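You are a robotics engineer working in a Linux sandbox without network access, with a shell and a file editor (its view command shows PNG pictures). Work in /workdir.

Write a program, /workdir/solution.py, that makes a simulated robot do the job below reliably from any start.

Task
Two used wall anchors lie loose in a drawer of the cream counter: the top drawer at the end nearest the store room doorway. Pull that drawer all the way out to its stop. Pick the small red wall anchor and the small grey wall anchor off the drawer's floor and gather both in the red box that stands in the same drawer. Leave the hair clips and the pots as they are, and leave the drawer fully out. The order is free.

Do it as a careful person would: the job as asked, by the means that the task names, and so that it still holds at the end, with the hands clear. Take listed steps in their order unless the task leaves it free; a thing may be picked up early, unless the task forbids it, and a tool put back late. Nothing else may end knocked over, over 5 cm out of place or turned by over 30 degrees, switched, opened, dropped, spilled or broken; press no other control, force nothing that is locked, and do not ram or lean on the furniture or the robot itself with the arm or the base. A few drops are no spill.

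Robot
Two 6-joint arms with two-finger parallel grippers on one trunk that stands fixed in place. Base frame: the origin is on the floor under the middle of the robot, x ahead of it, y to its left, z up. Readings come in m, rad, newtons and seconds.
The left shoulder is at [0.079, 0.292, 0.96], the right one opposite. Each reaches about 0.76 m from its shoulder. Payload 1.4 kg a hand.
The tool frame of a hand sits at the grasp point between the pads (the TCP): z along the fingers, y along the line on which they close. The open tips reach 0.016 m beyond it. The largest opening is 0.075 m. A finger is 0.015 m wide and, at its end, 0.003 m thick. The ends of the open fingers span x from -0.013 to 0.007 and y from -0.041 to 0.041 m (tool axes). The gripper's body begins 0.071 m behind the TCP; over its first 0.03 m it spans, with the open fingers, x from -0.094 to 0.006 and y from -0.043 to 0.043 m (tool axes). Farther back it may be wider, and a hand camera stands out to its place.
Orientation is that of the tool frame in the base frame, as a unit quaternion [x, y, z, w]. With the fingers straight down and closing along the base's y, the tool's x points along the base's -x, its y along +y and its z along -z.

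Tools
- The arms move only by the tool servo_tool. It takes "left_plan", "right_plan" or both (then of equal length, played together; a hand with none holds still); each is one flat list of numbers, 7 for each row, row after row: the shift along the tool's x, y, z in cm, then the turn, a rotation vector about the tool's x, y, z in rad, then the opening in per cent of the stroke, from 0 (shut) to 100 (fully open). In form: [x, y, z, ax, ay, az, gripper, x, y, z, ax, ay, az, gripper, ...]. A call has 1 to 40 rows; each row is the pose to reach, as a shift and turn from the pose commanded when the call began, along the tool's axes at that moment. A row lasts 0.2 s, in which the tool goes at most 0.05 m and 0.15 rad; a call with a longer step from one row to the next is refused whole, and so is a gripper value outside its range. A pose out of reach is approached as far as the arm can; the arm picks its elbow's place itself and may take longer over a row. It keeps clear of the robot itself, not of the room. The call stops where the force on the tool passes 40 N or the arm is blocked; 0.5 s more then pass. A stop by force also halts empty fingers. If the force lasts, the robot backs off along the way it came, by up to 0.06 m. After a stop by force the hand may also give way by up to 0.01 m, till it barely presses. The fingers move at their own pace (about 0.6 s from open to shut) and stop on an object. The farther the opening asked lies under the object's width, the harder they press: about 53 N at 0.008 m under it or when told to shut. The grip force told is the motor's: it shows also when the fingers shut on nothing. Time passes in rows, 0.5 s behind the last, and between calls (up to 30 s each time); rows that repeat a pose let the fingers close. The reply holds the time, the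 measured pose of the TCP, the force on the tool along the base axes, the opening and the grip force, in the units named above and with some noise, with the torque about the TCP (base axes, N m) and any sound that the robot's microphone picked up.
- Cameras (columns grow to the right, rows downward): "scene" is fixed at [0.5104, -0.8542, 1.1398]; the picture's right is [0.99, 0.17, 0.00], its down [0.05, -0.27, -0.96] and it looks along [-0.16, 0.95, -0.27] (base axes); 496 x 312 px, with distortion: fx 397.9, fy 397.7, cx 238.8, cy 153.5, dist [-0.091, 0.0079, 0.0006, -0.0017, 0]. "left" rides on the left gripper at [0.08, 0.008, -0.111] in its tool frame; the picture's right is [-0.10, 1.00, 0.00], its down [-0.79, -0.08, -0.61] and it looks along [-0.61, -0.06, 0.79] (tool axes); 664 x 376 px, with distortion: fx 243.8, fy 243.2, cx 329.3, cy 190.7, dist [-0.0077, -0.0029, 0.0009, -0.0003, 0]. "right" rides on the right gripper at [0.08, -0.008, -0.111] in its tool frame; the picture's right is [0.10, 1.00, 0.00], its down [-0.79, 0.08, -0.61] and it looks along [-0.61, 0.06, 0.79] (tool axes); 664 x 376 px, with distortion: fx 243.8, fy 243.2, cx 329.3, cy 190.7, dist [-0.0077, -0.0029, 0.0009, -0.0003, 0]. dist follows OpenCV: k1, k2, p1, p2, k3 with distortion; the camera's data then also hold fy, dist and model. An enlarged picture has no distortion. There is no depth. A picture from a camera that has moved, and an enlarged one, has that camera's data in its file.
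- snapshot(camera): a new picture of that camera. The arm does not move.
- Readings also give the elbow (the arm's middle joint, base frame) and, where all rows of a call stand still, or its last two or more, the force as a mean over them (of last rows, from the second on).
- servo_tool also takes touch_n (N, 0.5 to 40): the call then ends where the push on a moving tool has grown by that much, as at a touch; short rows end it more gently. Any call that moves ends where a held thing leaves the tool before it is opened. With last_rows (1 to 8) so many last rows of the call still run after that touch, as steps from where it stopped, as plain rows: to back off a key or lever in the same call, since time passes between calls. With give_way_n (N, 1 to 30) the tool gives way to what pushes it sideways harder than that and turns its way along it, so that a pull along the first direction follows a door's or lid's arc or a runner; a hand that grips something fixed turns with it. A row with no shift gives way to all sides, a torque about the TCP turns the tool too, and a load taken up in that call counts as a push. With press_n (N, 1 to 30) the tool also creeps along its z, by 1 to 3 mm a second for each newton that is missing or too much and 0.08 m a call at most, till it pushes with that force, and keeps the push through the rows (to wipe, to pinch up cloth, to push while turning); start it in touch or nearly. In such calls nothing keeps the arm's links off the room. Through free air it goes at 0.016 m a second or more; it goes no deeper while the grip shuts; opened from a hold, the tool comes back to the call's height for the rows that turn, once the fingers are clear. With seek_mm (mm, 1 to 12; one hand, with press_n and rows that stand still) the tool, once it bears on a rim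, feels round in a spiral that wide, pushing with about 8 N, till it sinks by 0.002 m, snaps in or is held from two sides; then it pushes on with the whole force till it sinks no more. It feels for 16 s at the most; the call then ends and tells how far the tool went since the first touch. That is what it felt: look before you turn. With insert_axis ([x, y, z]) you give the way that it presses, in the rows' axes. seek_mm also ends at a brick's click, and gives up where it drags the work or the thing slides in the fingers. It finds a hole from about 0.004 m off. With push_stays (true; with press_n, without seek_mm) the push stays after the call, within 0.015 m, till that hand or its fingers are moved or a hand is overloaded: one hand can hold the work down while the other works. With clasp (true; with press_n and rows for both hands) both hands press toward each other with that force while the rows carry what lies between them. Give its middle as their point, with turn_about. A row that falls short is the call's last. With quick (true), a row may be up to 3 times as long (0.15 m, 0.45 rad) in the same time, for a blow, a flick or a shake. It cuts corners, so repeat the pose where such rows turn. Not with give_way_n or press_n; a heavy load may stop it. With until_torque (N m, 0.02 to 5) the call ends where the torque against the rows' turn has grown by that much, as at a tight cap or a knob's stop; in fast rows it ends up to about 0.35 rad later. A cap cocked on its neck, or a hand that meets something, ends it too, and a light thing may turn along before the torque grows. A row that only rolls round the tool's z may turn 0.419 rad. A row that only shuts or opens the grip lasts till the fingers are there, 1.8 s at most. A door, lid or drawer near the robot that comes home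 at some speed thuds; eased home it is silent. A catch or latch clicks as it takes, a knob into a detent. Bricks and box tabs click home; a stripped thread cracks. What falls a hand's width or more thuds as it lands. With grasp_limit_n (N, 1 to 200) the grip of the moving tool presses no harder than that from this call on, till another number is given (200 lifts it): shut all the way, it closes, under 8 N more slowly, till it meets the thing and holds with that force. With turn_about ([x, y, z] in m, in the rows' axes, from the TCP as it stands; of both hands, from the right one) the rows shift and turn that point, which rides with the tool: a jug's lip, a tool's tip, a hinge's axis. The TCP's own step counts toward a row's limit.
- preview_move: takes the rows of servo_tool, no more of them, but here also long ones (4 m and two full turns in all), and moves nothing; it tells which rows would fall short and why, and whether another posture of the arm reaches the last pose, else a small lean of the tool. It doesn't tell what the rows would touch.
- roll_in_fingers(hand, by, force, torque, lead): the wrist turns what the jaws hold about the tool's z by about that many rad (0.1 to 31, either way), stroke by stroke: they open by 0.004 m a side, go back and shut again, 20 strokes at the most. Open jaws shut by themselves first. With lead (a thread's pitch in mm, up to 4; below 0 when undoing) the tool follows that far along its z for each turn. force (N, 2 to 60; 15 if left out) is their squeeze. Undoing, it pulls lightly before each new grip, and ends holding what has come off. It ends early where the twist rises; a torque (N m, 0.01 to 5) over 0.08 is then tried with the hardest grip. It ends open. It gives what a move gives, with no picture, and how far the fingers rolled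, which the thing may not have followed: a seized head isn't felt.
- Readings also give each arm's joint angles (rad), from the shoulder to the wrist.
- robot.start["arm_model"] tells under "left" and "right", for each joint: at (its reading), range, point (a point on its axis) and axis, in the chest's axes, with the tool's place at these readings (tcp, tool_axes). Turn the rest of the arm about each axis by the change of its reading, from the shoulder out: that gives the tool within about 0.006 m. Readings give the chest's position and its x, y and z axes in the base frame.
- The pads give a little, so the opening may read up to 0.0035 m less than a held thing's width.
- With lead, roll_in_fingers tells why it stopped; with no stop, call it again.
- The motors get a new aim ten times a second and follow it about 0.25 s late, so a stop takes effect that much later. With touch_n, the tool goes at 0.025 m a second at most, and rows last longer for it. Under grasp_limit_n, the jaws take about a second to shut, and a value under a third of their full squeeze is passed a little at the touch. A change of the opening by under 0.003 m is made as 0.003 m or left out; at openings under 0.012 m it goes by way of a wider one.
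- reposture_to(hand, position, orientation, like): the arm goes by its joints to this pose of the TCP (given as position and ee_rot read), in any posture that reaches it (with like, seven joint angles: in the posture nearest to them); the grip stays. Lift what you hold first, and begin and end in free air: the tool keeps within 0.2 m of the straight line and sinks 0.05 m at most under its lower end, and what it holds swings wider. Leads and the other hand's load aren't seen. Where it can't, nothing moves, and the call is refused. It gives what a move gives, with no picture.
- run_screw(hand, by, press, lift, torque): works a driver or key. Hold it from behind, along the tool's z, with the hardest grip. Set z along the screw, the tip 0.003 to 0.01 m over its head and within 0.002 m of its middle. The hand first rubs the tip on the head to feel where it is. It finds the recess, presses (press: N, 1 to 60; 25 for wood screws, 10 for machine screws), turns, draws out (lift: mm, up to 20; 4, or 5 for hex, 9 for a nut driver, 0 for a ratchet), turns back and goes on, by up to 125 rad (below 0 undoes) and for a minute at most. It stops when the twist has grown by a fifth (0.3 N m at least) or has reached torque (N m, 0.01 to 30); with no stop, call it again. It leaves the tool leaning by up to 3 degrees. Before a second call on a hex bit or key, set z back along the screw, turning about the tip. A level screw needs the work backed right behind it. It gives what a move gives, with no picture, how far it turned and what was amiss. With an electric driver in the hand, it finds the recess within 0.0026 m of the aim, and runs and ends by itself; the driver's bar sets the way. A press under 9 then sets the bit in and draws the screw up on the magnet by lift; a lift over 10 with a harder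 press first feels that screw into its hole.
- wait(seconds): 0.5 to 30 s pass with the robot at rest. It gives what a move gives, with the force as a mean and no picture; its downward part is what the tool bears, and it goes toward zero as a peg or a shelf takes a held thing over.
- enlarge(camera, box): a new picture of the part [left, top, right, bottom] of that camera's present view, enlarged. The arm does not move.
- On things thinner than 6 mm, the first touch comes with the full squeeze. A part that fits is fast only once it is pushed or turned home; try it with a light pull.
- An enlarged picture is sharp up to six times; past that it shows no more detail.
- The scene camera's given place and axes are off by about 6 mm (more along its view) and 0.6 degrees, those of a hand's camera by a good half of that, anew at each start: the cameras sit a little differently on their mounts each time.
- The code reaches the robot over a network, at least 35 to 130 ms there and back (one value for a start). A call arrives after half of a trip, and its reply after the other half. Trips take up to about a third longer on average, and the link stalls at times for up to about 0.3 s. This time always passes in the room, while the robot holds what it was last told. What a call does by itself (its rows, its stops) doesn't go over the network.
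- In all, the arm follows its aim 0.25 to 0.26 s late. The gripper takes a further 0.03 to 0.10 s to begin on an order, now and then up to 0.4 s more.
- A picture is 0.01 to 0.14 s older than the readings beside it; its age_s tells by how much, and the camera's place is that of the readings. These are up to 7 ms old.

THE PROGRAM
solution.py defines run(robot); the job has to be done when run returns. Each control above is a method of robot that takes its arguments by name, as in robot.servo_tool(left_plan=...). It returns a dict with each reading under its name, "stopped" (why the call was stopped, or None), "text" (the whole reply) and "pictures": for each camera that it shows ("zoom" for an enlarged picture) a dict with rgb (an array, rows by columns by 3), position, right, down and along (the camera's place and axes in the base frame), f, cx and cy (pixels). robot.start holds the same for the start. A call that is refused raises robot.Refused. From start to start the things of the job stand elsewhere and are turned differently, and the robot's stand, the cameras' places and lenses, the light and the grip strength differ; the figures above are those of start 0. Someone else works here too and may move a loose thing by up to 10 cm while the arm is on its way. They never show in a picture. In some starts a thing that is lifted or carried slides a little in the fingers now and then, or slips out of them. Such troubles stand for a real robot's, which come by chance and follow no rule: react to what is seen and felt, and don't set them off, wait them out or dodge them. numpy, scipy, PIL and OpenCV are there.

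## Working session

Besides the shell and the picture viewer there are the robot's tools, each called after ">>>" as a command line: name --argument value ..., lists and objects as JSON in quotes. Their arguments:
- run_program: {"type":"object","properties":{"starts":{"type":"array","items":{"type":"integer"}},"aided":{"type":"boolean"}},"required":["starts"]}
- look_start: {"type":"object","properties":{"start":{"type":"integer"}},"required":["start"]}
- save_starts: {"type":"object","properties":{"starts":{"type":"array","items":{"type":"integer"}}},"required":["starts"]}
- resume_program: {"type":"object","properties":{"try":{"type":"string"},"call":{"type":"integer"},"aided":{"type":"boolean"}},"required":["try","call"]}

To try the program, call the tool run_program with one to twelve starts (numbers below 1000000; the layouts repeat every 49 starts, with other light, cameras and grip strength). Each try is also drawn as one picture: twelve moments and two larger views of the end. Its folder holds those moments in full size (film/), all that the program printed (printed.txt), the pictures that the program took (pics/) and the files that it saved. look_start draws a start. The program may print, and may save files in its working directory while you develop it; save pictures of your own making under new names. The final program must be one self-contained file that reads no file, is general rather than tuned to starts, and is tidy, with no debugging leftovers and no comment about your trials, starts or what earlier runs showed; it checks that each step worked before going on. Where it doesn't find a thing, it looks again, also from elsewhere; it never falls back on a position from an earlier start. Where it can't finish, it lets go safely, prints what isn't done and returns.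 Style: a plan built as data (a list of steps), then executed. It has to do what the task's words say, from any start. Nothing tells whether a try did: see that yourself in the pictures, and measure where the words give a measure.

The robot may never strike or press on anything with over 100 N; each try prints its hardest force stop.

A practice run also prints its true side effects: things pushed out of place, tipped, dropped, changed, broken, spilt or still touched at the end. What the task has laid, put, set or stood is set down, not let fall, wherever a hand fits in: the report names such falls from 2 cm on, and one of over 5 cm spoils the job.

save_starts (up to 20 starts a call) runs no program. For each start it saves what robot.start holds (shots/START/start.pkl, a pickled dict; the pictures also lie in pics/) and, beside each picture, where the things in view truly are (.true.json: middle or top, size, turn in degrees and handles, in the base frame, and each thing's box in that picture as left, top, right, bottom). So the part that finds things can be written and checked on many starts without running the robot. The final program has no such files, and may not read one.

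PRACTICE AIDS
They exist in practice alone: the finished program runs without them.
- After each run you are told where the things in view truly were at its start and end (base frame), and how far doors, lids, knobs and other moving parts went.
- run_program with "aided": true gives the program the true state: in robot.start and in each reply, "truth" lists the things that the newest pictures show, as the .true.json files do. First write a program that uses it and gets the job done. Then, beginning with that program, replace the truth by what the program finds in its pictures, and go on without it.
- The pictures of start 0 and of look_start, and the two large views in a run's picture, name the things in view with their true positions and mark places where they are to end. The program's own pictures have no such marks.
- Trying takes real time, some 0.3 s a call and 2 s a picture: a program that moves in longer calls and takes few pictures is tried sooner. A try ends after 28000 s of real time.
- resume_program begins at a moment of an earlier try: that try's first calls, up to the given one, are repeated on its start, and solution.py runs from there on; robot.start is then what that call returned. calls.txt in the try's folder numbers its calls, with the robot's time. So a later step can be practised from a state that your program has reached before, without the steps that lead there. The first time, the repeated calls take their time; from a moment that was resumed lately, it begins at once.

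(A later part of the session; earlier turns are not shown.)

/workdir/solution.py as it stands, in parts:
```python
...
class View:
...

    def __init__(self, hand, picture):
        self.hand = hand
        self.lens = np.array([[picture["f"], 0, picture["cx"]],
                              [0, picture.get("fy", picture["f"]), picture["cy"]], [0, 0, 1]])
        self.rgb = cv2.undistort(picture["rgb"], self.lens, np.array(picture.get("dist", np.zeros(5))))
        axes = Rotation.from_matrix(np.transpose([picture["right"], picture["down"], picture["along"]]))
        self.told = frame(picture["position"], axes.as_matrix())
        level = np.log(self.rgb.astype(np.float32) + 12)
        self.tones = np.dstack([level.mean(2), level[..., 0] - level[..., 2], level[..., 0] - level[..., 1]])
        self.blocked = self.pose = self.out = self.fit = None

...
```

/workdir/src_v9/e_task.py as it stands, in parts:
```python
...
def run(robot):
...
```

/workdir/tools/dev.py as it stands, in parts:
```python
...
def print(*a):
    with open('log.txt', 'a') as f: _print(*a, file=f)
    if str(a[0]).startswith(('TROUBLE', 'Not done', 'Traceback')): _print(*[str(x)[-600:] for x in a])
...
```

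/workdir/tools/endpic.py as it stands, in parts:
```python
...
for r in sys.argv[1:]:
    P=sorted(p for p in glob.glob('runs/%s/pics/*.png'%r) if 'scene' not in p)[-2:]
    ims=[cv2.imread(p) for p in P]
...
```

View /workdir/view/a.png

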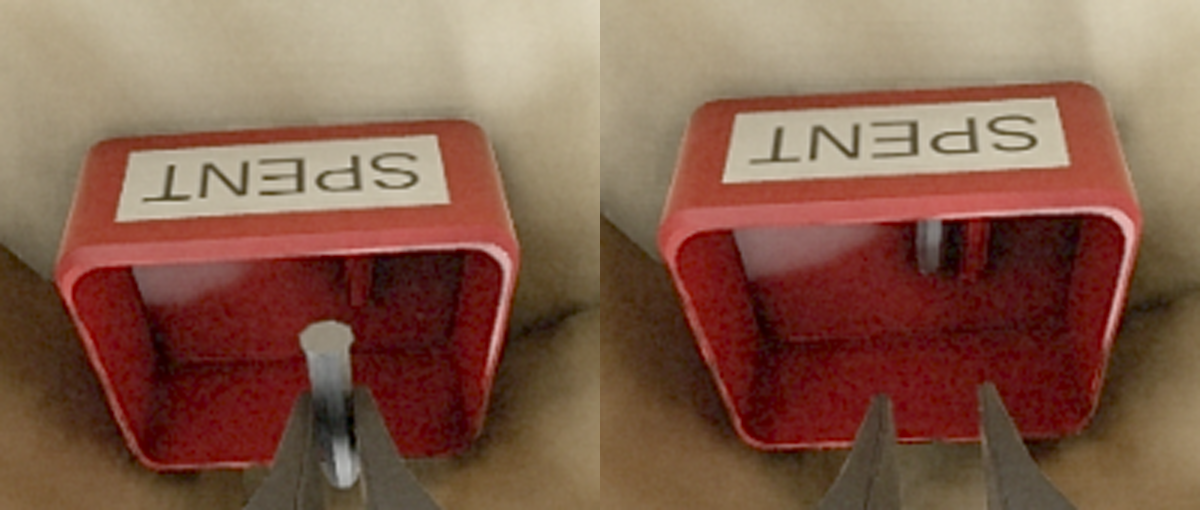

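>>> run_program --starts '[7036,7037,7038,7039,7040,7041,7042,7043,7044,7045,7046,7047]'

```text
start 7036: the program ran to its end; ended at 224 s after 74 calls; force stops 0; side effects: none; picture: runs/034_start7036/film.png
truly, at the start (base frame, m): grooming counter far right top drawer middle [0.759, 0.0, 0.729], slid to 0.0 (shut 0.0, open 0.39); electric toothbrush middle [0.74, -0.1, 0.988], turned -90.0 degrees; hair brush middle [0.66, 0.213, 0.895], turned -88.0 degrees
truly, at the end (base frame, m): grooming counter far right top drawer middle [0.37, 0.0, 0.729], slid to 0.3894 (shut 0.0, open 0.39); wall anchor middle [0.286, -0.09, 0.703], turned 73.0 degrees; spent battery box middle [0.281, -0.075, 0.719], turned 73.0 degrees; wall anchor middle [0.272, -0.082, 0.703], turned -112.0 degrees
truly, parts that move: grooming counter far right top drawer slides from 0 (shut) to 390 (open) mm: 0 at the start, 0 to 390 on the way, 389.4 at the end; grooming counter far right second drawer slides from 0 (shut) to 390 (open) mm: 0 at the start, 0 to 0 on the way, 0 at the end

start 7037: the program ran to its end; ended at 220 s after 75 calls; force stops 0; side effects: none; picture: runs/034_start7037/film.png
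truly, at the start (base frame, m): grooming counter far right top drawer middle [0.859, 0.05, 0.729], slid to 0.0 (shut 0.0, open 0.39)
truly, at the end (base frame, m): grooming counter far right top drawer middle [0.47, 0.05, 0.729], slid to 0.3893 (shut 0.0, open 0.39); wall anchor middle [0.382, 0.004, 0.703], turned -55.0 degrees; spent battery box middle [0.401, 0.003, 0.719], turned 126.0 degrees; wall anchor middle [0.416, -0.013, 0.703], turned 61.0 degrees
truly, parts that move: grooming counter far right top drawer slides from 0 (shut) to 390 (open) mm: 0 at the start, 0 to 390 on the way, 389.3 at the end; grooming counter far right second drawer slides from 0 (shut) to 390 (open) mm: 0 at the start, 0 to 0 on the way, 0 at the end; pink toothbrush button slides from 0 (shut) to 3 (open) mm: -0 at the start, -0 to -0 on the way, -0 at the end; blue toothbrush button slides from 0 (shut) to 3 (open) mm: -0 at the start, -0 to -0 on the way, -0 at the end

start 7038: the program ran to its end; ended at 232 s after 79 calls; force stops 0; side effects: none; picture: runs/034_start7038/film.png
truly, at the start (base frame, m): grooming counter far right top drawer middle [0.809, 0.05, 0.729], slid to 0.0 (shut 0.0, open 0.39); hair brush middle [0.71, 0.262, 0.895], turned -88.0 degrees
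truly, at the end (base frame, m): grooming counter far right top drawer middle [0.419, 0.05, 0.729], slid to 0.3898 (shut 0.0, open 0.39); wall anchor middle [0.398, -0.09, 0.703], turned 167.0 degrees; spent battery box middle [0.411, -0.092, 0.719], turned 167.0 degrees; wall anchor middle [0.441, -0.088, 0.703], turned 79.0 degrees; hair clip middle [0.365, 0.213, 0.699], turned -90.0 degrees; hair clip middle [0.395, 0.215, 0.699], turned -91.0 degrees; hair clip middle [0.425, 0.215, 0.699], turned -91.0 degrees
truly, parts that move: grooming counter far right top drawer slides from 0 (shut) to 390 (open) mm: 0 at the start, 0 to 390 on the way, 389.8 at the end; grooming counter far right second drawer slides from 0 (shut) to 390 (open) mm: 0 at the start, 0 to 0 on the way, 0 at the end; pink toothbrush button slides from 0 (shut) to 3 (open) mm: -0 at the start, -0 to -0 on the way, -0 at the end; blue toothbrush button slides from 0 (shut) to 3 (open) mm: -0 at the start, -0 to -0 on the way, -0 at the end

start 7039: the program ran to its end; ended at 235 s after 76 calls; force stops 0; side effects: none; picture: runs/034_start7039/film.png
truly, at the start (base frame, m): grooming counter far right top drawer middle [0.809, 0.05, 0.729], slid to 0.0 (shut 0.0, open 0.39); hair brush middle [0.71, 0.262, 0.895], turned -88.0 degrees
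truly, at the end (base frame, m): grooming counter far right top drawer middle [0.421, 0.05, 0.729], slid to 0.3884 (shut 0.0, open 0.39); wall anchor middle [0.401, -0.068, 0.703], turned -132.0 degrees; spent battery box middle [0.389, -0.073, 0.719], turned -136.0 degrees; wall anchor middle [0.393, -0.096, 0.703], turned -141.0 degrees
truly, parts that move: grooming counter far right top drawer slides from 0 (shut) to 390 (open) mm: 0 at the start, 0 to 390 on the way, 388.4 at the end; grooming counter far right second drawer slides from 0 (shut) to 390 (open) mm: 0 at the start, 0 to 0 on the way, 0 at the end; pink toothbrush button slides from 0 (shut) to 3 (open) mm: -0 at the start, -0 to -0 on the way, -0 at the end; blue toothbrush button slides from 0 (shut) to 3 (open) mm: -0 at the start, -0 to -0 on the way, -0 at the end

start 7040: the program ran to its end; ended at 225 s after 74 calls; force stops 0; side effects: none; picture: runs/034_start7040/film.png
truly, at the start (base frame, m): grooming counter far right top drawer middle [0.809, 0.05, 0.729], slid to 0.0 (shut 0.0, open 0.39); hair brush middle [0.71, 0.262, 0.895], turned -88.0 degrees
truly, at the end (base frame, m): grooming counter far right top drawer middle [0.42, 0.05, 0.729], slid to 0.3897 (shut 0.0, open 0.39); wall anchor middle [0.332, -0.096, 0.703], turned 85.0 degrees; spent battery box middle [0.321, -0.083, 0.719], turned -4.0 degrees
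truly, parts that move: grooming counter far right top drawer slides from 0 (shut) to 390 (open) mm: 0 at the start, 0 to 390 on the way, 389.7 at the end; grooming counter far right second drawer slides from 0 (shut) to 390 (open) mm: 0 at the start, 0 to 0 on the way, 0 at the end; pink toothbrush button slides from 0 (shut) to 3 (open) mm: -0 at the start, -0 to -0 on the way, -0 at the end

start 7041: the program ran to its end; ended at 238 s after 77 calls; force stops 0; side effects: none; picture: runs/034_start7041/film.png
truly, at the start (base frame, m): grooming counter far right top drawer middle [0.859, 0.0, 0.729], slid to 0.0 (shut 0.0, open 0.39)
truly, at the end (base frame, m): grooming counter far right top drawer middle [0.47, 0.0, 0.729], slid to 0.3892 (shut 0.0, open 0.39); wall anchor middle [0.384, -0.158, 0.703], turned 87.0 degrees; spent battery box middle [0.377, -0.144, 0.719], turned -72.0 degrees; wall anchor middle [0.363, -0.148, 0.703], turned -89.0 degrees
truly, parts that move: grooming counter far right top drawer slides from 0 (shut) to 390 (open) mm: 0 at the start, 0 to 390 on the way, 389.2 at the end; grooming counter far right second drawer slides from 0 (shut) to 390 (open) mm: 0 at the start, 0 to 0 on the way, 0 at the end; pink toothbrush button slides from 0 (shut) to 3 (open) mm: -0 at the start, -0 to -0 on the way, -0 at the end; blue toothbrush button slides from 0 (shut) to 3 (open) mm: -0 at the start, -0 to -0 on the way, -0 at the end

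start 7042: the program ran to its end; ended at 253 s after 84 calls; force stops 0; side effects: none; picture: runs/034_start7042/film.png
truly, at the start (base frame, m): grooming counter far right top drawer middle [0.859, 0.0, 0.729], slid to 0.0 (shut 0.0, open 0.39)
truly, at the end (base frame, m): grooming counter far right top drawer middle [0.47, 0.0, 0.729], slid to 0.3897 (shut 0.0, open 0.39); wall anchor middle [0.385, -0.153, 0.703], turned -80.0 degrees; spent battery box middle [0.387, -0.143, 0.719], turned 101.0 degrees; wall anchor middle [0.377, -0.162, 0.703], turned 99.0 degrees
truly, parts that move: grooming counter far right top drawer slides from 0 (shut) to 390 (open) mm: 0 at the start, 0 to 390 on the way, 389.7 at the end; blue toothbrush button slides from 0 (shut) to 3 (open) mm: -0 at the start, -0 to -0 on the way, -0 at the end; grooming counter far right second drawer slides from 0 (shut) to 390 (open) mm: 0 at the start, 0 to 0 on the way, 0 at the end; pink toothbrush button slides from 0 (shut) to 3 (open) mm: -0 at the start, -0 to -0 on the way, -0 at the end

start 7043: the program ran to its end; ended at 217 s after 76 calls; force stops 0; side effects: none; picture: runs/034_start7043/film.png
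truly, at the start (base frame, m): grooming counter far right top drawer middle [0.859, 0.0, 0.729], slid to 0.0 (shut 0.0, open 0.39)
truly, at the end (base frame, m): grooming counter far right top drawer middle [0.47, 0.0, 0.729], slid to 0.3897 (shut 0.0, open 0.39); wall anchor middle [0.375, -0.145, 0.703], turned 87.0 degrees; spent battery box middle [0.38, -0.136, 0.719], turned 84.0 degrees
truly, parts that move: grooming counter far right top drawer slides from 0 (shut) to 390 (open) mm: 0 at the start, 0 to 390 on the way, 389.7 at the end; blue toothbrush button slides from 0 (shut) to 3 (open) mm: -0 at the start, -0 to -0 on the way, -0 at the end; grooming counter far right second drawer slides from 0 (shut) to 390 (open) mm: 0 at the start, 0 to 0 on the way, 0 at the end; pink toothbrush button slides from 0 (shut) to 3 (open) mm: -0 at the start, -0 to -0 on the way, -0 at the end

start 7044: the program ran to its end; ended at 283 s after 93 calls; force stops 0; side effects: none; picture: runs/034_start7044/film.png
truly, at the start (base frame, m): grooming counter far right top drawer middle [0.859, 0.05, 0.729], slid to 0.0 (shut 0.0, open 0.39)
truly, at the end (base frame, m): grooming counter far right top drawer middle [0.469, 0.05, 0.729], slid to 0.39 (shut 0.0, open 0.39); wall anchor middle [0.394, -0.114, 0.703], turned -108.0 degrees; spent battery box middle [0.387, -0.098, 0.719], turned 110.0 degrees; wall anchor middle [0.375, -0.096, 0.703], turned 62.0 degrees
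truly, parts that move: grooming counter far right top drawer slides from 0 (shut) to 390 (open) mm: 0 at the start, 0 to 390 on the way, 390 at the end; grooming counter far right second drawer slides from 0 (shut) to 390 (open) mm: 0 at the start, 0 to 0 on the way, 0 at the end; pink toothbrush button slides from 0 (shut) to 3 (open) mm: -0 at the start, -0 to -0 on the way, -0 at the end; blue toothbrush button slides from 0 (shut) to 3 (open) mm: -0 at the start, -0 to -0 on the way, -0 at the end

start 7045: the program ran to its end; ended at 280 s after 93 calls; force stops 0; side effects: none; picture: runs/034_start7045/film.png
truly, at the start (base frame, m): grooming counter far right top drawer middle [0.809, 0.0, 0.729], slid to 0.0 (shut 0.0, open 0.39); hair brush middle [0.71, 0.212, 0.895], turned -88.0 degrees
truly, at the end (base frame, m): grooming counter far right top drawer middle [0.419, 0.0, 0.729], slid to 0.3899 (shut 0.0, open 0.39); wall anchor middle [0.372, -0.072, 0.703], turned -59.0 degrees; spent battery box middle [0.362, -0.078, 0.719], turned 29.0 degrees; wall anchor middle [0.331, -0.081, 0.703], turned -62.0 degrees
truly, parts that move: grooming counter far right top drawer slides from 0 (shut) to 390 (open) mm: 0 at the start, 0 to 390 on the way, 389.9 at the end; grooming counter far right second drawer slides from 0 (shut) to 390 (open) mm: 0 at the start, 0 to 0 on the way, 0 at the end; pink toothbrush button slides from 0 (shut) to 3 (open) mm: -0 at the start, -0 to -0 on the way, -0 at the end

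start 7046: the program ran to its end; ended at 240 s after 80 calls; force stops 0; side effects: none; picture: runs/034_start7046/film.png
truly, at the start (base frame, m): grooming counter far right top drawer middle [0.759, 0.05, 0.729], slid to 0.0 (shut 0.0, open 0.39); hair brush middle [0.66, 0.262, 0.895], turned -88.0 degrees; electric toothbrush middle [0.74, -0.05, 0.988], turned -90.0 degrees
truly, at the end (base frame, m): grooming counter far right top drawer middle [0.37, 0.05, 0.729], slid to 0.3896 (shut 0.0, open 0.39); wall anchor middle [0.286, -0.053, 0.703], turned -87.0 degrees; spent battery box middle [0.276, -0.058, 0.719], turned -174.0 degrees; wall anchor middle [0.265, -0.067, 0.703], turned 71.0 degrees; hair clip middle [0.245, 0.149, 0.699], turned -90.0 degrees; hair clip middle [0.276, 0.151, 0.699], turned -91.0 degrees; hair clip middle [0.305, 0.151, 0.699], turned -91.0 degrees; hair clip middle [0.335, 0.15, 0.699], turned -90.0 degrees
truly, parts that move: grooming counter far right top drawer slides from 0 (shut) to 390 (open) mm: 0 at the start, 0 to 390 on the way, 389.6 at the end; grooming counter far right second drawer slides from 0 (shut) to 390 (open) mm: 0 at the start, 0 to 0 on the way, 0 at the end; pink toothbrush button slides from 0 (shut) to 3 (open) mm: -0 at the start, -0 to -0 on the way, -0 at the end

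start 7047: the program ran to its end; ended at 271 s after 86 calls; force stops 0; side effects: none; picture: runs/034_start7047/film.png
truly, at the start (base frame, m): grooming counter far right top drawer middle [0.859, 0.0, 0.729], slid to 0.0 (shut 0.0, open 0.39)
truly, at the end (base frame, m): grooming counter far right top drawer middle [0.47, 0.0, 0.729], slid to 0.3895 (shut 0.0, open 0.39); wall anchor middle [0.39, -0.107, 0.703], turned -66.0 degrees; spent battery box middle [0.393, -0.091, 0.719], turned 113.0 degrees; wall anchor middle [0.405, -0.091, 0.703], turned -58.0 degrees
truly, parts that move: grooming counter far right top drawer slides from 0 (shut) to 390 (open) mm: 0 at the start, 0 to 390 on the way, 389.5 at the end; grooming counter far right second drawer slides from 0 (shut) to 390 (open) mm: 0 at the start, 0 to 0 on the way, 0 at the end; pink toothbrush button slides from 0 (shut) to 3 (open) mm: -0 at the start, -0 to -0 on the way, -0 at the end; blue toothbrush button slides from 0 (shut) to 3 (open) mm: -0 at the start, -0 to -0 on the way, -0 at the end
```

```bash
cd /workdir && cat > tools/boxpic.py <<'EOF'
# boxpic.py run... : the look after the last release, brightened
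import sys,glob,cv2,os,numpy as np
T=[]
for r in sys.argv[1:]:
    P=sorted((p for p in glob.glob('runs/%s/pics/*.png'%r) if 'scene' not in p),key=lambda f:int(os.path.basename(f).split('_')[0]))
    row=[cv2.resize((255*(cv2.imread(p)[0:240,190:470]/255.)**0.6).astype(np.uint8),None,fx=1.6,fy=1.6,interpolation=cv2.INTER_CUBIC) for p in P[-3:]]
    cv2.putText(row[0],r,(5,20),0,.6,(0,255,255),2);T.append(np.hstack(row))
cv2.imwrite('view/a.png',np.vstack(T))
EOF
python tools/boxpic.py 034_start7040 034_start7043
```

```text
(no output)
```

View /workdir/view/a.png

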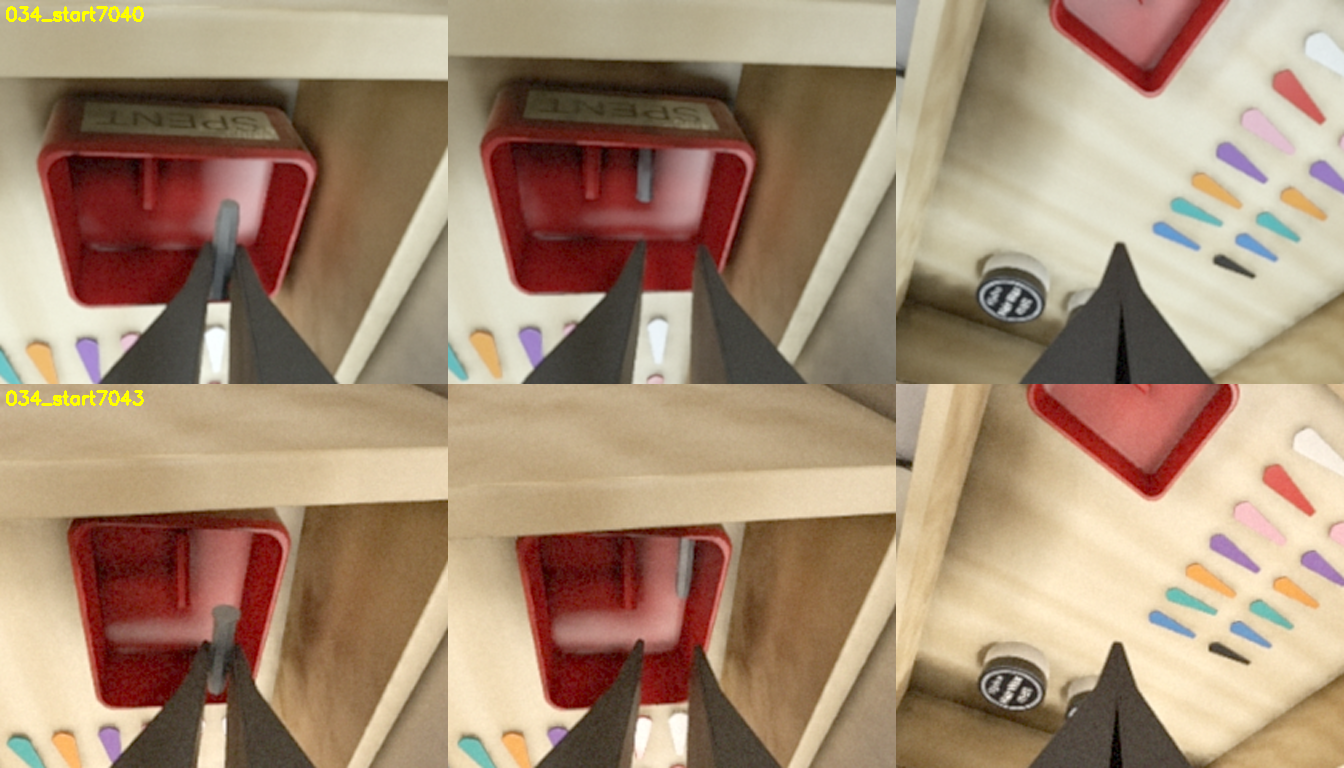

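>>> run_program --starts '[7048,7049,7050,7051,7052,7053,7054,7055,7056,7057,7058,7059]'

```text
start 7048: the program ran to its end; ended at 223 s after 75 calls; force stops 0; side effects: none; picture: runs/035_start7048/film.png
truly, at the start (base frame, m): grooming counter far right top drawer middle [0.859, 0.05, 0.729], slid to 0.0 (shut 0.0, open 0.39)
truly, at the end (base frame, m): grooming counter far right top drawer middle [0.47, 0.05, 0.729], slid to 0.3897 (shut 0.0, open 0.39); wall anchor middle [0.413, -0.009, 0.703], turned -94.0 degrees; spent battery box middle [0.411, -0.024, 0.719], turned 83.0 degrees; wall anchor middle [0.401, -0.015, 0.703], turned -100.0 degrees; hair clip middle [0.397, 0.213, 0.699], turned -90.0 degrees
truly, parts that move: grooming counter far right top drawer slides from 0 (shut) to 390 (open) mm: 0 at the start, 0 to 390 on the way, 389.7 at the end; blue toothbrush button slides from 0 (shut) to 3 (open) mm: -0 at the start, -0 to -0 on the way, -0 at the end; grooming counter far right second drawer slides from 0 (shut) to 390 (open) mm: 0 at the start, 0 to 0 on the way, 0 at the end; pink toothbrush button slides from 0 (shut) to 3 (open) mm: -0 at the start, -0 to -0 on the way, -0 at the end

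start 7049: the program ran to its end; ended at 232 s after 77 calls; force stops 0; side effects: none; picture: runs/035_start7049/film.png
truly, at the start (base frame, m): grooming counter far right top drawer middle [0.859, 0.1, 0.729], slid to 0.0 (shut 0.0, open 0.39); hair brush middle [0.76, 0.312, 0.895], turned -88.0 degrees
truly, at the end (base frame, m): grooming counter far right top drawer middle [0.47, 0.1, 0.729], slid to 0.3895 (shut 0.0, open 0.39); wall anchor middle [0.378, -0.035, 0.703], turned 50.0 degrees; spent battery box middle [0.384, -0.02, 0.719], turned -126.0 degrees; wall anchor middle [0.374, -0.014, 0.703], turned -122.0 degrees; hair clip middle [0.346, 0.219, 0.699], turned -90.0 degrees; hair clip middle [0.377, 0.221, 0.699], turned -91.0 degrees; hair clip middle [0.346, 0.144, 0.699], turned -87.0 degrees
truly, parts that move: grooming counter far right top drawer slides from 0 (shut) to 390 (open) mm: 0 at the start, 0 to 390 on the way, 389.5 at the end; grooming counter far right second drawer slides from 0 (shut) to 390 (open) mm: 0 at the start, 0 to 0 on the way, 0 at the end; pink toothbrush button slides from 0 (shut) to 3 (open) mm: -0 at the start, -0 to -0 on the way, -0 at the end

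start 7050: the program ran to its end; ended at 273 s after 83 calls; force stops 0; side effects: none; picture: runs/035_start7050/film.png
truly, at the start (base frame, m): grooming counter far right top drawer middle [0.809, 0.1, 0.729], slid to 0.0 (shut 0.0, open 0.39); hair brush middle [0.71, 0.312, 0.895], turned -88.0 degrees
truly, at the end (base frame, m): grooming counter far right top drawer middle [0.421, 0.1, 0.729], slid to 0.3886 (shut 0.0, open 0.39); wall anchor middle [0.41, -0.079, 0.703], turned -173.0 degrees; spent battery box middle [0.419, -0.065, 0.719], turned -177.0 degrees; wall anchor middle [0.385, -0.08, 0.703], turned 95.0 degrees; hair clip middle [0.363, 0.263, 0.699], turned -90.0 degrees; hair clip middle [0.394, 0.265, 0.699], turned -91.0 degrees; hair clip middle [0.423, 0.265, 0.699], turned -91.0 degrees; hair clip middle [0.362, 0.188, 0.699], turned -87.0 degrees; hair clip middle [0.453, 0.264, 0.699], turned -90.0 degrees; hair clip middle [0.393, 0.187, 0.699], turned -95.0 degrees
truly, parts that move: grooming counter far right top drawer slides from 0 (shut) to 390 (open) mm: 0 at the start, 0 to 390 on the way, 388.6 at the end; grooming counter far right second drawer slides from 0 (shut) to 390 (open) mm: 0 at the start, 0 to 0 on the way, 0 at the end; pink toothbrush button slides from 0 (shut) to 3 (open) mm: -0 at the start, -0 to -0 on the way, -0 at the end

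start 7051: the program ran to its end; ended at 231 s after 75 calls; force stops 0; side effects: none; picture: runs/035_start7051/film.png
truly, at the start (base frame, m): grooming counter far right top drawer middle [0.859, 0.05, 0.729], slid to 0.0 (shut 0.0, open 0.39); hair brush middle [0.76, 0.262, 0.895], turned -88.0 degrees
truly, at the end (base frame, m): grooming counter far right top drawer middle [0.47, 0.05, 0.729], slid to 0.3896 (shut 0.0, open 0.39); wall anchor middle [0.422, -0.042, 0.703], turned -61.0 degrees; spent battery box middle [0.415, -0.041, 0.719], turned 106.0 degrees; wall anchor middle [0.409, -0.059, 0.703], turned -74.0 degrees
truly, parts that move: grooming counter far right top drawer slides from 0 (shut) to 390 (open) mm: 0 at the start, 0 to 390 on the way, 389.6 at the end; grooming counter far right second drawer slides from 0 (shut) to 390 (open) mm: 0 at the start, 0 to 0 on the way, 0 at the end; pink toothbrush button slides from 0 (shut) to 3 (open) mm: -0 at the start, -0 to -0 on the way, -0 at the end

start 7052: the program ran to its end; ended at 234 s after 74 calls; force stops 0; side effects: none; picture: runs/035_start7052/film.png
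truly, at the start (base frame, m): grooming counter far right top drawer middle [0.809, 0.05, 0.729], slid to 0.0 (shut 0.0, open 0.39); hair brush middle [0.71, 0.262, 0.895], turned -88.0 degrees; electric toothbrush middle [0.79, -0.05, 0.988], turned -90.0 degrees
truly, at the end (base frame, m): grooming counter far right top drawer middle [0.419, 0.05, 0.729], slid to 0.3898 (shut 0.0, open 0.39); wall anchor middle [0.308, -0.07, 0.703], turned 89.0 degrees; spent battery box middle [0.323, -0.078, 0.719], turned -75.0 degrees; wall anchor middle [0.329, -0.094, 0.703], turned 95.0 degrees
truly, parts that move: grooming counter far right top drawer slides from 0 (shut) to 390 (open) mm: 0 at the start, 0 to 390 on the way, 389.8 at the end; grooming counter far right second drawer slides from 0 (shut) to 390 (open) mm: 0 at the start, 0 to 0 on the way, 0 at the end; pink toothbrush button slides from 0 (shut) to 3 (open) mm: -0 at the start, -0 to -0 on the way, -0 at the end

start 7053: the program ran to its end; ended at 257 s after 81 calls; force stops 0; side effects: none; picture: runs/035_start7053/film.png
truly, at the start (base frame, m): grooming counter far right top drawer middle [0.809, 0.0, 0.729], slid to 0.0 (shut 0.0, open 0.39)
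truly, at the end (base frame, m): grooming counter far right top drawer middle [0.42, 0.0, 0.729], slid to 0.3895 (shut 0.0, open 0.39); wall anchor middle [0.335, -0.089, 0.703], turned 100.0 degrees; spent battery box middle [0.335, -0.097, 0.719], turned 98.0 degrees; wall anchor middle [0.319, -0.108, 0.703], turned 101.0 degrees
truly, parts that move: grooming counter far right top drawer slides from 0 (shut) to 390 (open) mm: 0 at the start, 0 to 390 on the way, 389.5 at the end; grooming counter far right second drawer slides from 0 (shut) to 390 (open) mm: 0 at the start, 0 to 0 on the way, 0 at the end; pink toothbrush button slides from 0 (shut) to 3 (open) mm: -0 at the start, -0 to -0 on the way, -0 at the end

start 7054: the program ran to its end; ended at 249 s after 83 calls; force stops 0; side effects: none; picture: runs/035_start7054/film.png
truly, at the start (base frame, m): grooming counter far right top drawer middle [0.759, 0.05, 0.729], slid to 0.0 (shut 0.0, open 0.39); electric toothbrush middle [0.74, -0.05, 0.988], turned -90.0 degrees; hair brush middle [0.66, 0.262, 0.895], turned -88.0 degrees
truly, at the end (base frame, m): grooming counter far right top drawer middle [0.37, 0.05, 0.729], slid to 0.3894 (shut 0.0, open 0.39); wall anchor middle [0.319, 0.009, 0.703], turned 95.0 degrees; spent battery box middle [0.312, 0.008, 0.719], turned -160.0 degrees; wall anchor middle [0.339, 0.005, 0.703], turned 108.0 degrees; hair clip middle [0.293, 0.138, 0.699], turned -87.0 degrees; hair clip middle [0.324, 0.137, 0.699], turned -95.0 degrees
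truly, parts that move: grooming counter far right top drawer slides from 0 (shut) to 390 (open) mm: 0 at the start, 0 to 390 on the way, 389.4 at the end; blue toothbrush button slides from 0 (shut) to 3 (open) mm: -0 at the start, -0 to -0 on the way, -0 at the end; grooming counter far right second drawer slides from 0 (shut) to 390 (open) mm: 0 at the start, 0 to 0 on the way, 0 at the end

start 7055: the program ran to its end; ended at 260 s after 82 calls; force stops 0; side effects: none; picture: runs/035_start7055/film.png
truly, at the start (base frame, m): grooming counter far right top drawer middle [0.759, 0.1, 0.729], slid to 0.0 (shut 0.0, open 0.39); hair brush middle [0.66, 0.312, 0.895], turned -88.0 degrees; electric toothbrush middle [0.74, 0.0, 0.988], turned -90.0 degrees
truly, at the end (base frame, m): grooming counter far right top drawer middle [0.369, 0.1, 0.729], slid to 0.3899 (shut 0.0, open 0.39); wall anchor middle [0.273, 0.003, 0.703], turned 84.0 degrees; spent battery box middle [0.297, -0.01, 0.719], turned 171.0 degrees; wall anchor middle [0.305, -0.011, 0.703], turned 81.0 degrees; hair clip middle [0.277, 0.263, 0.699], turned -90.0 degrees; hair clip middle [0.308, 0.265, 0.699], turned -91.0 degrees; hair clip middle [0.337, 0.265, 0.699], turned -91.0 degrees; hair clip middle [0.367, 0.264, 0.699], turned -90.0 degrees; hair clip middle [0.277, 0.188, 0.699], turned -87.0 degrees; hair clip middle [0.397, 0.264, 0.699], turned -91.0 degrees; hair clip middle [0.307, 0.187, 0.699], turned -95.0 degrees; hair clip middle [0.337, 0.187, 0.699], turned -92.0 degrees; hair clip middle [0.426, 0.265, 0.699], turned -92.0 degrees; hair clip middle [0.367, 0.188, 0.699], turned -92.0 degrees; hair clip middle [0.457, 0.264, 0.699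], turned -88.0 degrees; hair clip middle [0.398, 0.188, 0.699], turned -91.0 degrees
truly, parts that move: grooming counter far right top drawer slides from 0 (shut) to 390 (open) mm: 0 at the start, 0 to 390 on the way, 389.9 at the end; grooming counter far right second drawer slides from 0 (shut) to 390 (open) mm: 0 at the start, 0 to 0 on the way, 0 at the end; pink toothbrush button slides from 0 (shut) to 3 (open) mm: -0 at the start, -0 to -0 on the way, -0 at the end; blue toothbrush button slides from 0 (shut) to 3 (open) mm: -0 at the start, -0 to -0 on the way, -0 at the end

start 7056: the program ran to its end; ended at 231 s after 76 calls; force stops 0; side effects: none; picture: runs/035_start7056/film.png
truly, at the start (base frame, m): grooming counter far right top drawer middle [0.809, 0.05, 0.729], slid to 0.0 (shut 0.0, open 0.39); hair brush middle [0.71, 0.263, 0.895], turned -88.0 degrees
truly, at the end (base frame, m): grooming counter far right top drawer middle [0.419, 0.05, 0.729], slid to 0.3899 (shut 0.0, open 0.39); wall anchor middle [0.359, -0.026, 0.703], turned 126.0 degrees; spent battery box middle [0.368, -0.036, 0.719], turned 126.0 degrees; wall anchor middle [0.381, -0.056, 0.703], turned 40.0 degrees
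truly, parts that move: grooming counter far right top drawer slides from 0 (shut) to 390 (open) mm: 0 at the start, 0 to 390 on the way, 389.9 at the end; grooming counter far right second drawer slides from 0 (shut) to 390 (open) mm: 0 at the start, 0 to 0 on the way, 0 at the end; pink toothbrush button slides from 0 (shut) to 3 (open) mm: -0 at the start, -0 to -0 on the way, -0 at the end

start 7057: the program ran to its end; ended at 254 s after 79 calls; force stops 0; side effects: none; picture: runs/035_start7057/film.png
truly, at the start (base frame, m): grooming counter far right top drawer middle [0.859, 0.1, 0.729], slid to 0.0 (shut 0.0, open 0.39)
truly, at the end (base frame, m): grooming counter far right top drawer middle [0.469, 0.1, 0.729], slid to 0.3899 (shut 0.0, open 0.39); wall anchor middle [0.476, -0.001, 0.703], turned -2.0 degrees; spent battery box middle [0.467, 0.0, 0.719], turned 0.0 degrees; wall anchor middle [0.469, -0.022, 0.703], turned -1.0 degrees
truly, parts that move: grooming counter far right top drawer slides from 0 (shut) to 390 (open) mm: 0 at the start, 0 to 390 on the way, 389.9 at the end; grooming counter far right second drawer slides from 0 (shut) to 390 (open) mm: 0 at the start, 0 to 0 on the way, 0 at the end; pink toothbrush button slides from 0 (shut) to 3 (open) mm: -0 at the start, -0 to -0 on the way, -0 at the end

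start 7058: the program ran to its end; ended at 238 s after 77 calls; force stops 0; side effects: none; picture: runs/035_start7058/film.png
truly, at the start (base frame, m): grooming counter far right top drawer middle [0.759, 0.0, 0.729], slid to 0.0 (shut 0.0, open 0.39); hair brush middle [0.66, 0.212, 0.895], turned -88.0 degrees; electric toothbrush middle [0.74, -0.1, 0.988], turned -90.0 degrees
truly, at the end (base frame, m): grooming counter far right top drawer middle [0.369, 0.0, 0.729], slid to 0.3898 (shut 0.0, open 0.39); wall anchor middle [0.291, -0.147, 0.703], turned -129.0 degrees; spent battery box middle [0.282, -0.143, 0.719], turned -37.0 degrees; wall anchor middle [0.264, -0.144, 0.703], turned 67.0 degrees
truly, parts that move: grooming counter far right top drawer slides from 0 (shut) to 390 (open) mm: 0 at the start, 0 to 390 on the way, 389.8 at the end; grooming counter far right second drawer slides from 0 (shut) to 390 (open) mm: 0 at the start, 0 to 0 on the way, 0 at the end; pink toothbrush button slides from 0 (shut) to 3 (open) mm: -0 at the start, -0 to -0 on the way, -0 at the end

start 7059: the program ran to its end; ended at 242 s after 78 calls; force stops 0; side effects: none; picture: runs/035_start7059/film.png
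truly, at the start (base frame, m): grooming counter far right top drawer middle [0.859, 0.05, 0.729], slid to 0.0 (shut 0.0, open 0.39)
truly, at the end (base frame, m): grooming counter far right top drawer middle [0.47, 0.05, 0.729], slid to 0.3894 (shut 0.0, open 0.39); wall anchor middle [0.419, -0.08, 0.703], turned -101.0 degrees; spent battery box middle [0.418, -0.09, 0.719], turned 78.0 degrees; wall anchor middle [0.398, -0.1, 0.703], turned -102.0 degrees
truly, parts that move: grooming counter far right top drawer slides from 0 (shut) to 390 (open) mm: 0 at the start, 0 to 390 on the way, 389.4 at the end; grooming counter far right second drawer slides from 0 (shut) to 390 (open) mm: 0 at the start, 0 to 0 on the way, 0 at the end; pink toothbrush button slides from 0 (shut) to 3 (open) mm: -0 at the start, -0 to -0 on the way, -0 at the end
```

>>> run_program --starts '[7060]'

```text
start 7060: the program ran to its end; ended at 360 s after 84 calls; force stops 0; side effects: countera was not taken as far as it goes; picture: runs/036_start7060/film.png
truly, at the start (base frame, m): grooming counter far right top drawer middle [0.678, 0.325, 0.729], slid to 0.0 (shut 0.0, open 0.39); hair brush middle [0.458, 0.405, 0.895], turned -43.0 degrees; hair roller middle [0.092, 0.757, 0.912], turned -135.0 degrees; hair dryer middle [0.565, 0.618, 0.918], turned -45.0 degrees; hair roller middle [0.269, 0.856, 0.938], turned -135.0 degrees; hair roller middle [0.035, 0.813, 0.912], turned -135.0 degrees; heated roller set middle [0.191, 0.884, 0.912], turned -45.0 degrees; hair roller middle [0.233, 0.891, 0.938], turned -135.0 degrees; roller set lid middle [0.204, 0.897, 0.974], turned to -0.0 degrees (shut 0.0, open 105.0); hair roller middle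 [0.198, 0.926, 0.938], turned -135.0 degrees
truly, at the end (base frame, m): grooming counter far right top drawer middle [0.463, 0.109, 0.729], slid to 0.3044 (shut 0.0, open 0.39); wall anchor middle [0.459, -0.003, 0.703], turned -62.0 degrees; spent battery box middle [0.473, -0.01, 0.719], turned 120.0 degrees; wall anchor middle [0.64, 0.129, 0.7], turned -45.0 degrees; hair brush middle [0.458, 0.405, 0.895], turned -43.0 degrees; hair roller middle [0.092, 0.757, 0.912], turned -135.0 degrees; hair dryer middle [0.565, 0.618, 0.918], turned -45.0 degrees; hair clip middle [0.404, 0.203, 0.699], turned -47.0 degrees; hair clip middle [0.427, 0.224, 0.699], turned -43.0 degrees; hair clip middle [0.385, 0.182, 0.699], turned -46.0 degrees; hair clip middle [0.363, 0.161, 0.699], turned -45.0 degrees; hair roller middle [0.035, 0.813, 0.912], turned -135.0 degrees
truly, parts that move: grooming counter far right top drawer slides from 0 (shut) to 390 (open) mm: 0 at the start, 0 to 304.8 on the way, 304.4 at the end; roller set lid turns from 0 (shut) to 105 (open) degrees: -0 at the start, -0 to -0 on the way, -0 at the end; pink toothbrush button slides from 0 (shut) to 3 (open) mm: -0 at the start, -0 to -0 on the way, -0 at the end; grooming counter far right second drawer slides from 0 (shut) to 390 (open) mm: 0 at the start, 0 to 0 on the way, 0 at the end; blue toothbrush button slides from 0 (shut) to 3 (open) mm: -0 at the start, -0 to -0 on the way, -0 at the end
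Not done: bring the drawer to its stop (the robot's own frame stands in the drawer's way)
Not done: put the grey anchor in the box (there is no room to take the anchor)
```

```bash
cd /workdir && md5sum solution.py final_v2.py runs/03[2-6]_*/solution.py | awk '{print $1}' | sort | uniq -c; grep -l . runs/03[2-6]_*/printed.txt; grep -n -E "^\s*#|  # " solution.py | cut -c1-130; grep -n -E "^(import|from)|open\(|np\.load|imread" solution.py; tail -52 solution.py
```

```text
     51 80fc8ab1be96b6afdefcdf82ee09e2d7
runs/033_start7027/printed.txt
runs/036_start7060/printed.txt
23:# ---------------------------------------------------------------------------------------------------- poses
89:# ------------------------------------------------------------------------------------------------- the robot
194:# ---------------------------------------------------------------------------------------------- the furniture
279:# ------------------------------------------------------------------------------- pictures and where they are from
599:# ---------------------------------------------------------------------------------------- what lies in the drawer
600:# These places are in the drawer's frame, which is the counter's moved out with the drawer.
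898:# ------------------------------------------------------------------------------------------- moving and looking
1118:# ------------------------------------------------------------------------------------------------------ the job
8:from collections import namedtuple
9:from contextlib import suppress
10:from itertools import product
12:import cv2
13:import numpy as np
14:from scipy.ndimage import gaussian_filter1d, map_coordinates
15:from scipy.optimize import least_squares
16:from scipy.spatial.transform import Rotation
            self.park(hand)

    def is_gathered(self, colour):
        return colour in self.contents.boxed and self.contents.anchors[colour] is None


Step = namedtuple("Step", "name action done tries needed")


def gather_step(colour):
    return Step(f"put the {colour} anchor in the box", lambda job: job.gather(colour),
                lambda job: job.is_gathered(colour), 5, False)


WORK = [
    Step("find the cream counter", Job.find_counter, lambda job: job.estimate.located, 1, True),
    Step("pull the drawer out by its handle", Job.pull_handle, lambda job: job.estimate.out > 0.17, 3, True),
    Step("bring the drawer to its stop", Job.draw_to_stop, Job.is_fully_out, 3, False),
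    gather_step("red"),
    gather_step("grey"),
]
REVIEW = Step("look the drawer over", Job.look_over, None, 1, False)
LEAVE = Step("take the hands away", Job.withdraw, lambda job: len(job.parked) == len(SIDE), 3, False)
PLAN = WORK + [REVIEW] + WORK


def execute(job, step):
    """Tries a step till its result checks out; gives the reason if it never does."""
    reason = "its result did not check out"
    for _ in range(step.tries):
        if step.done is not None and step.done(job):
            break
        try:
            step.action(job)
        except (Trouble, job.robot.Refused) as trouble:
            reason = str(trouble)
            with suppress(Trouble, job.robot.Refused):
                job.recover()
    return None if step.done is None or step.done(job) else reason


def run(robot):
    job, reasons = Job(robot), {}
    for step in PLAN:
        reasons[step.name] = execute(job, step)
        if reasons[step.name] and step.needed:
            break
    if job.estimate.located:
        reasons[LEAVE.name] = execute(job, LEAVE)
    for step in WORK + [LEAVE]:
        if not step.done(job):
            print(f"Not done: {step.name} ({reasons.get(step.name) or 'an earlier step failed'})")
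```

```bash
cd /workdir && python - <<'EOF'
import ast,re
src=open('solution.py').read(); t=ast.parse(src)
loads={n.id for n in ast.walk(t) if isinstance(n,ast.Name) and isinstance(n.ctx,ast.Load)}
attrs={n.attr for n in ast.walk(t) if isinstance(n,ast.Attribute) and isinstance(n.ctx,ast.Load)}
for n in t.body:
    if isinstance(n,(ast.Import,ast.ImportFrom)):
        for a in n.names:
            if (a.asname or a.name) not in loads: print('unused import',a.name)
    if isinstance(n,ast.Assign):
        for m in ast.walk(n.targets[0]):
            if isinstance(m,ast.Name) and m.id not in loads: print('unused const',m.id)
for n in ast.walk(t):
    if isinstance(n,(ast.FunctionDef,ast.ClassDef)) and n.name not in loads|attrs|{'run','__init__'}: print('unused def',n.name)
for name,f in re.findall(r'namedtuple\("(\w+)", "([^"]+)"',src):
    for x in f.split():
        if x not in attrs: print('field never read',name,x)
# parameters with defaults that no call sets
for n in ast.walk(t):
    if isinstance(n,ast.FunctionDef) and n.args.defaults:
        args=[a.arg for a in n.args.args if a.arg!='self'];D=args[len(args)-len(n.args.defaults):]
        calls=[c for c in ast.walk(t) if isinstance(c,ast.Call) and getattr(c.func,'attr',getattr(c.func,'id',None))==n.name]
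        for d in D:
            if not any(len(c.args)>args.index(d) or any(k.arg in(d,None) for k in c.keywords) for c in calls): print('default never set',n.name,d)
print([i+1 for i,l in enumerate(src.split('\n')) if l!=l.rstrip()], len(re.findall(r'\n\n\n\n',src)))
EOF
```

```text
unused import map_coordinates
[] 0
```

```bash
cd /workdir && sed -i 's/^from scipy.ndimage import gaussian_filter1d, map_coordinates$/from scipy.ndimage import gaussian_filter1d/' src/a_model.py && tools/final.sh && diff final_v2.py solution.py; python -B -c "import solution" && cp solution.py final_v3.py && md5sum solution.py
```

```text
14c14
< from scipy.ndimage import gaussian_filter1d, map_coordinates
---
> from scipy.ndimage import gaussian_filter1d
22eb8cfd5367de43240f523a83bd3ce3  solution.py
```

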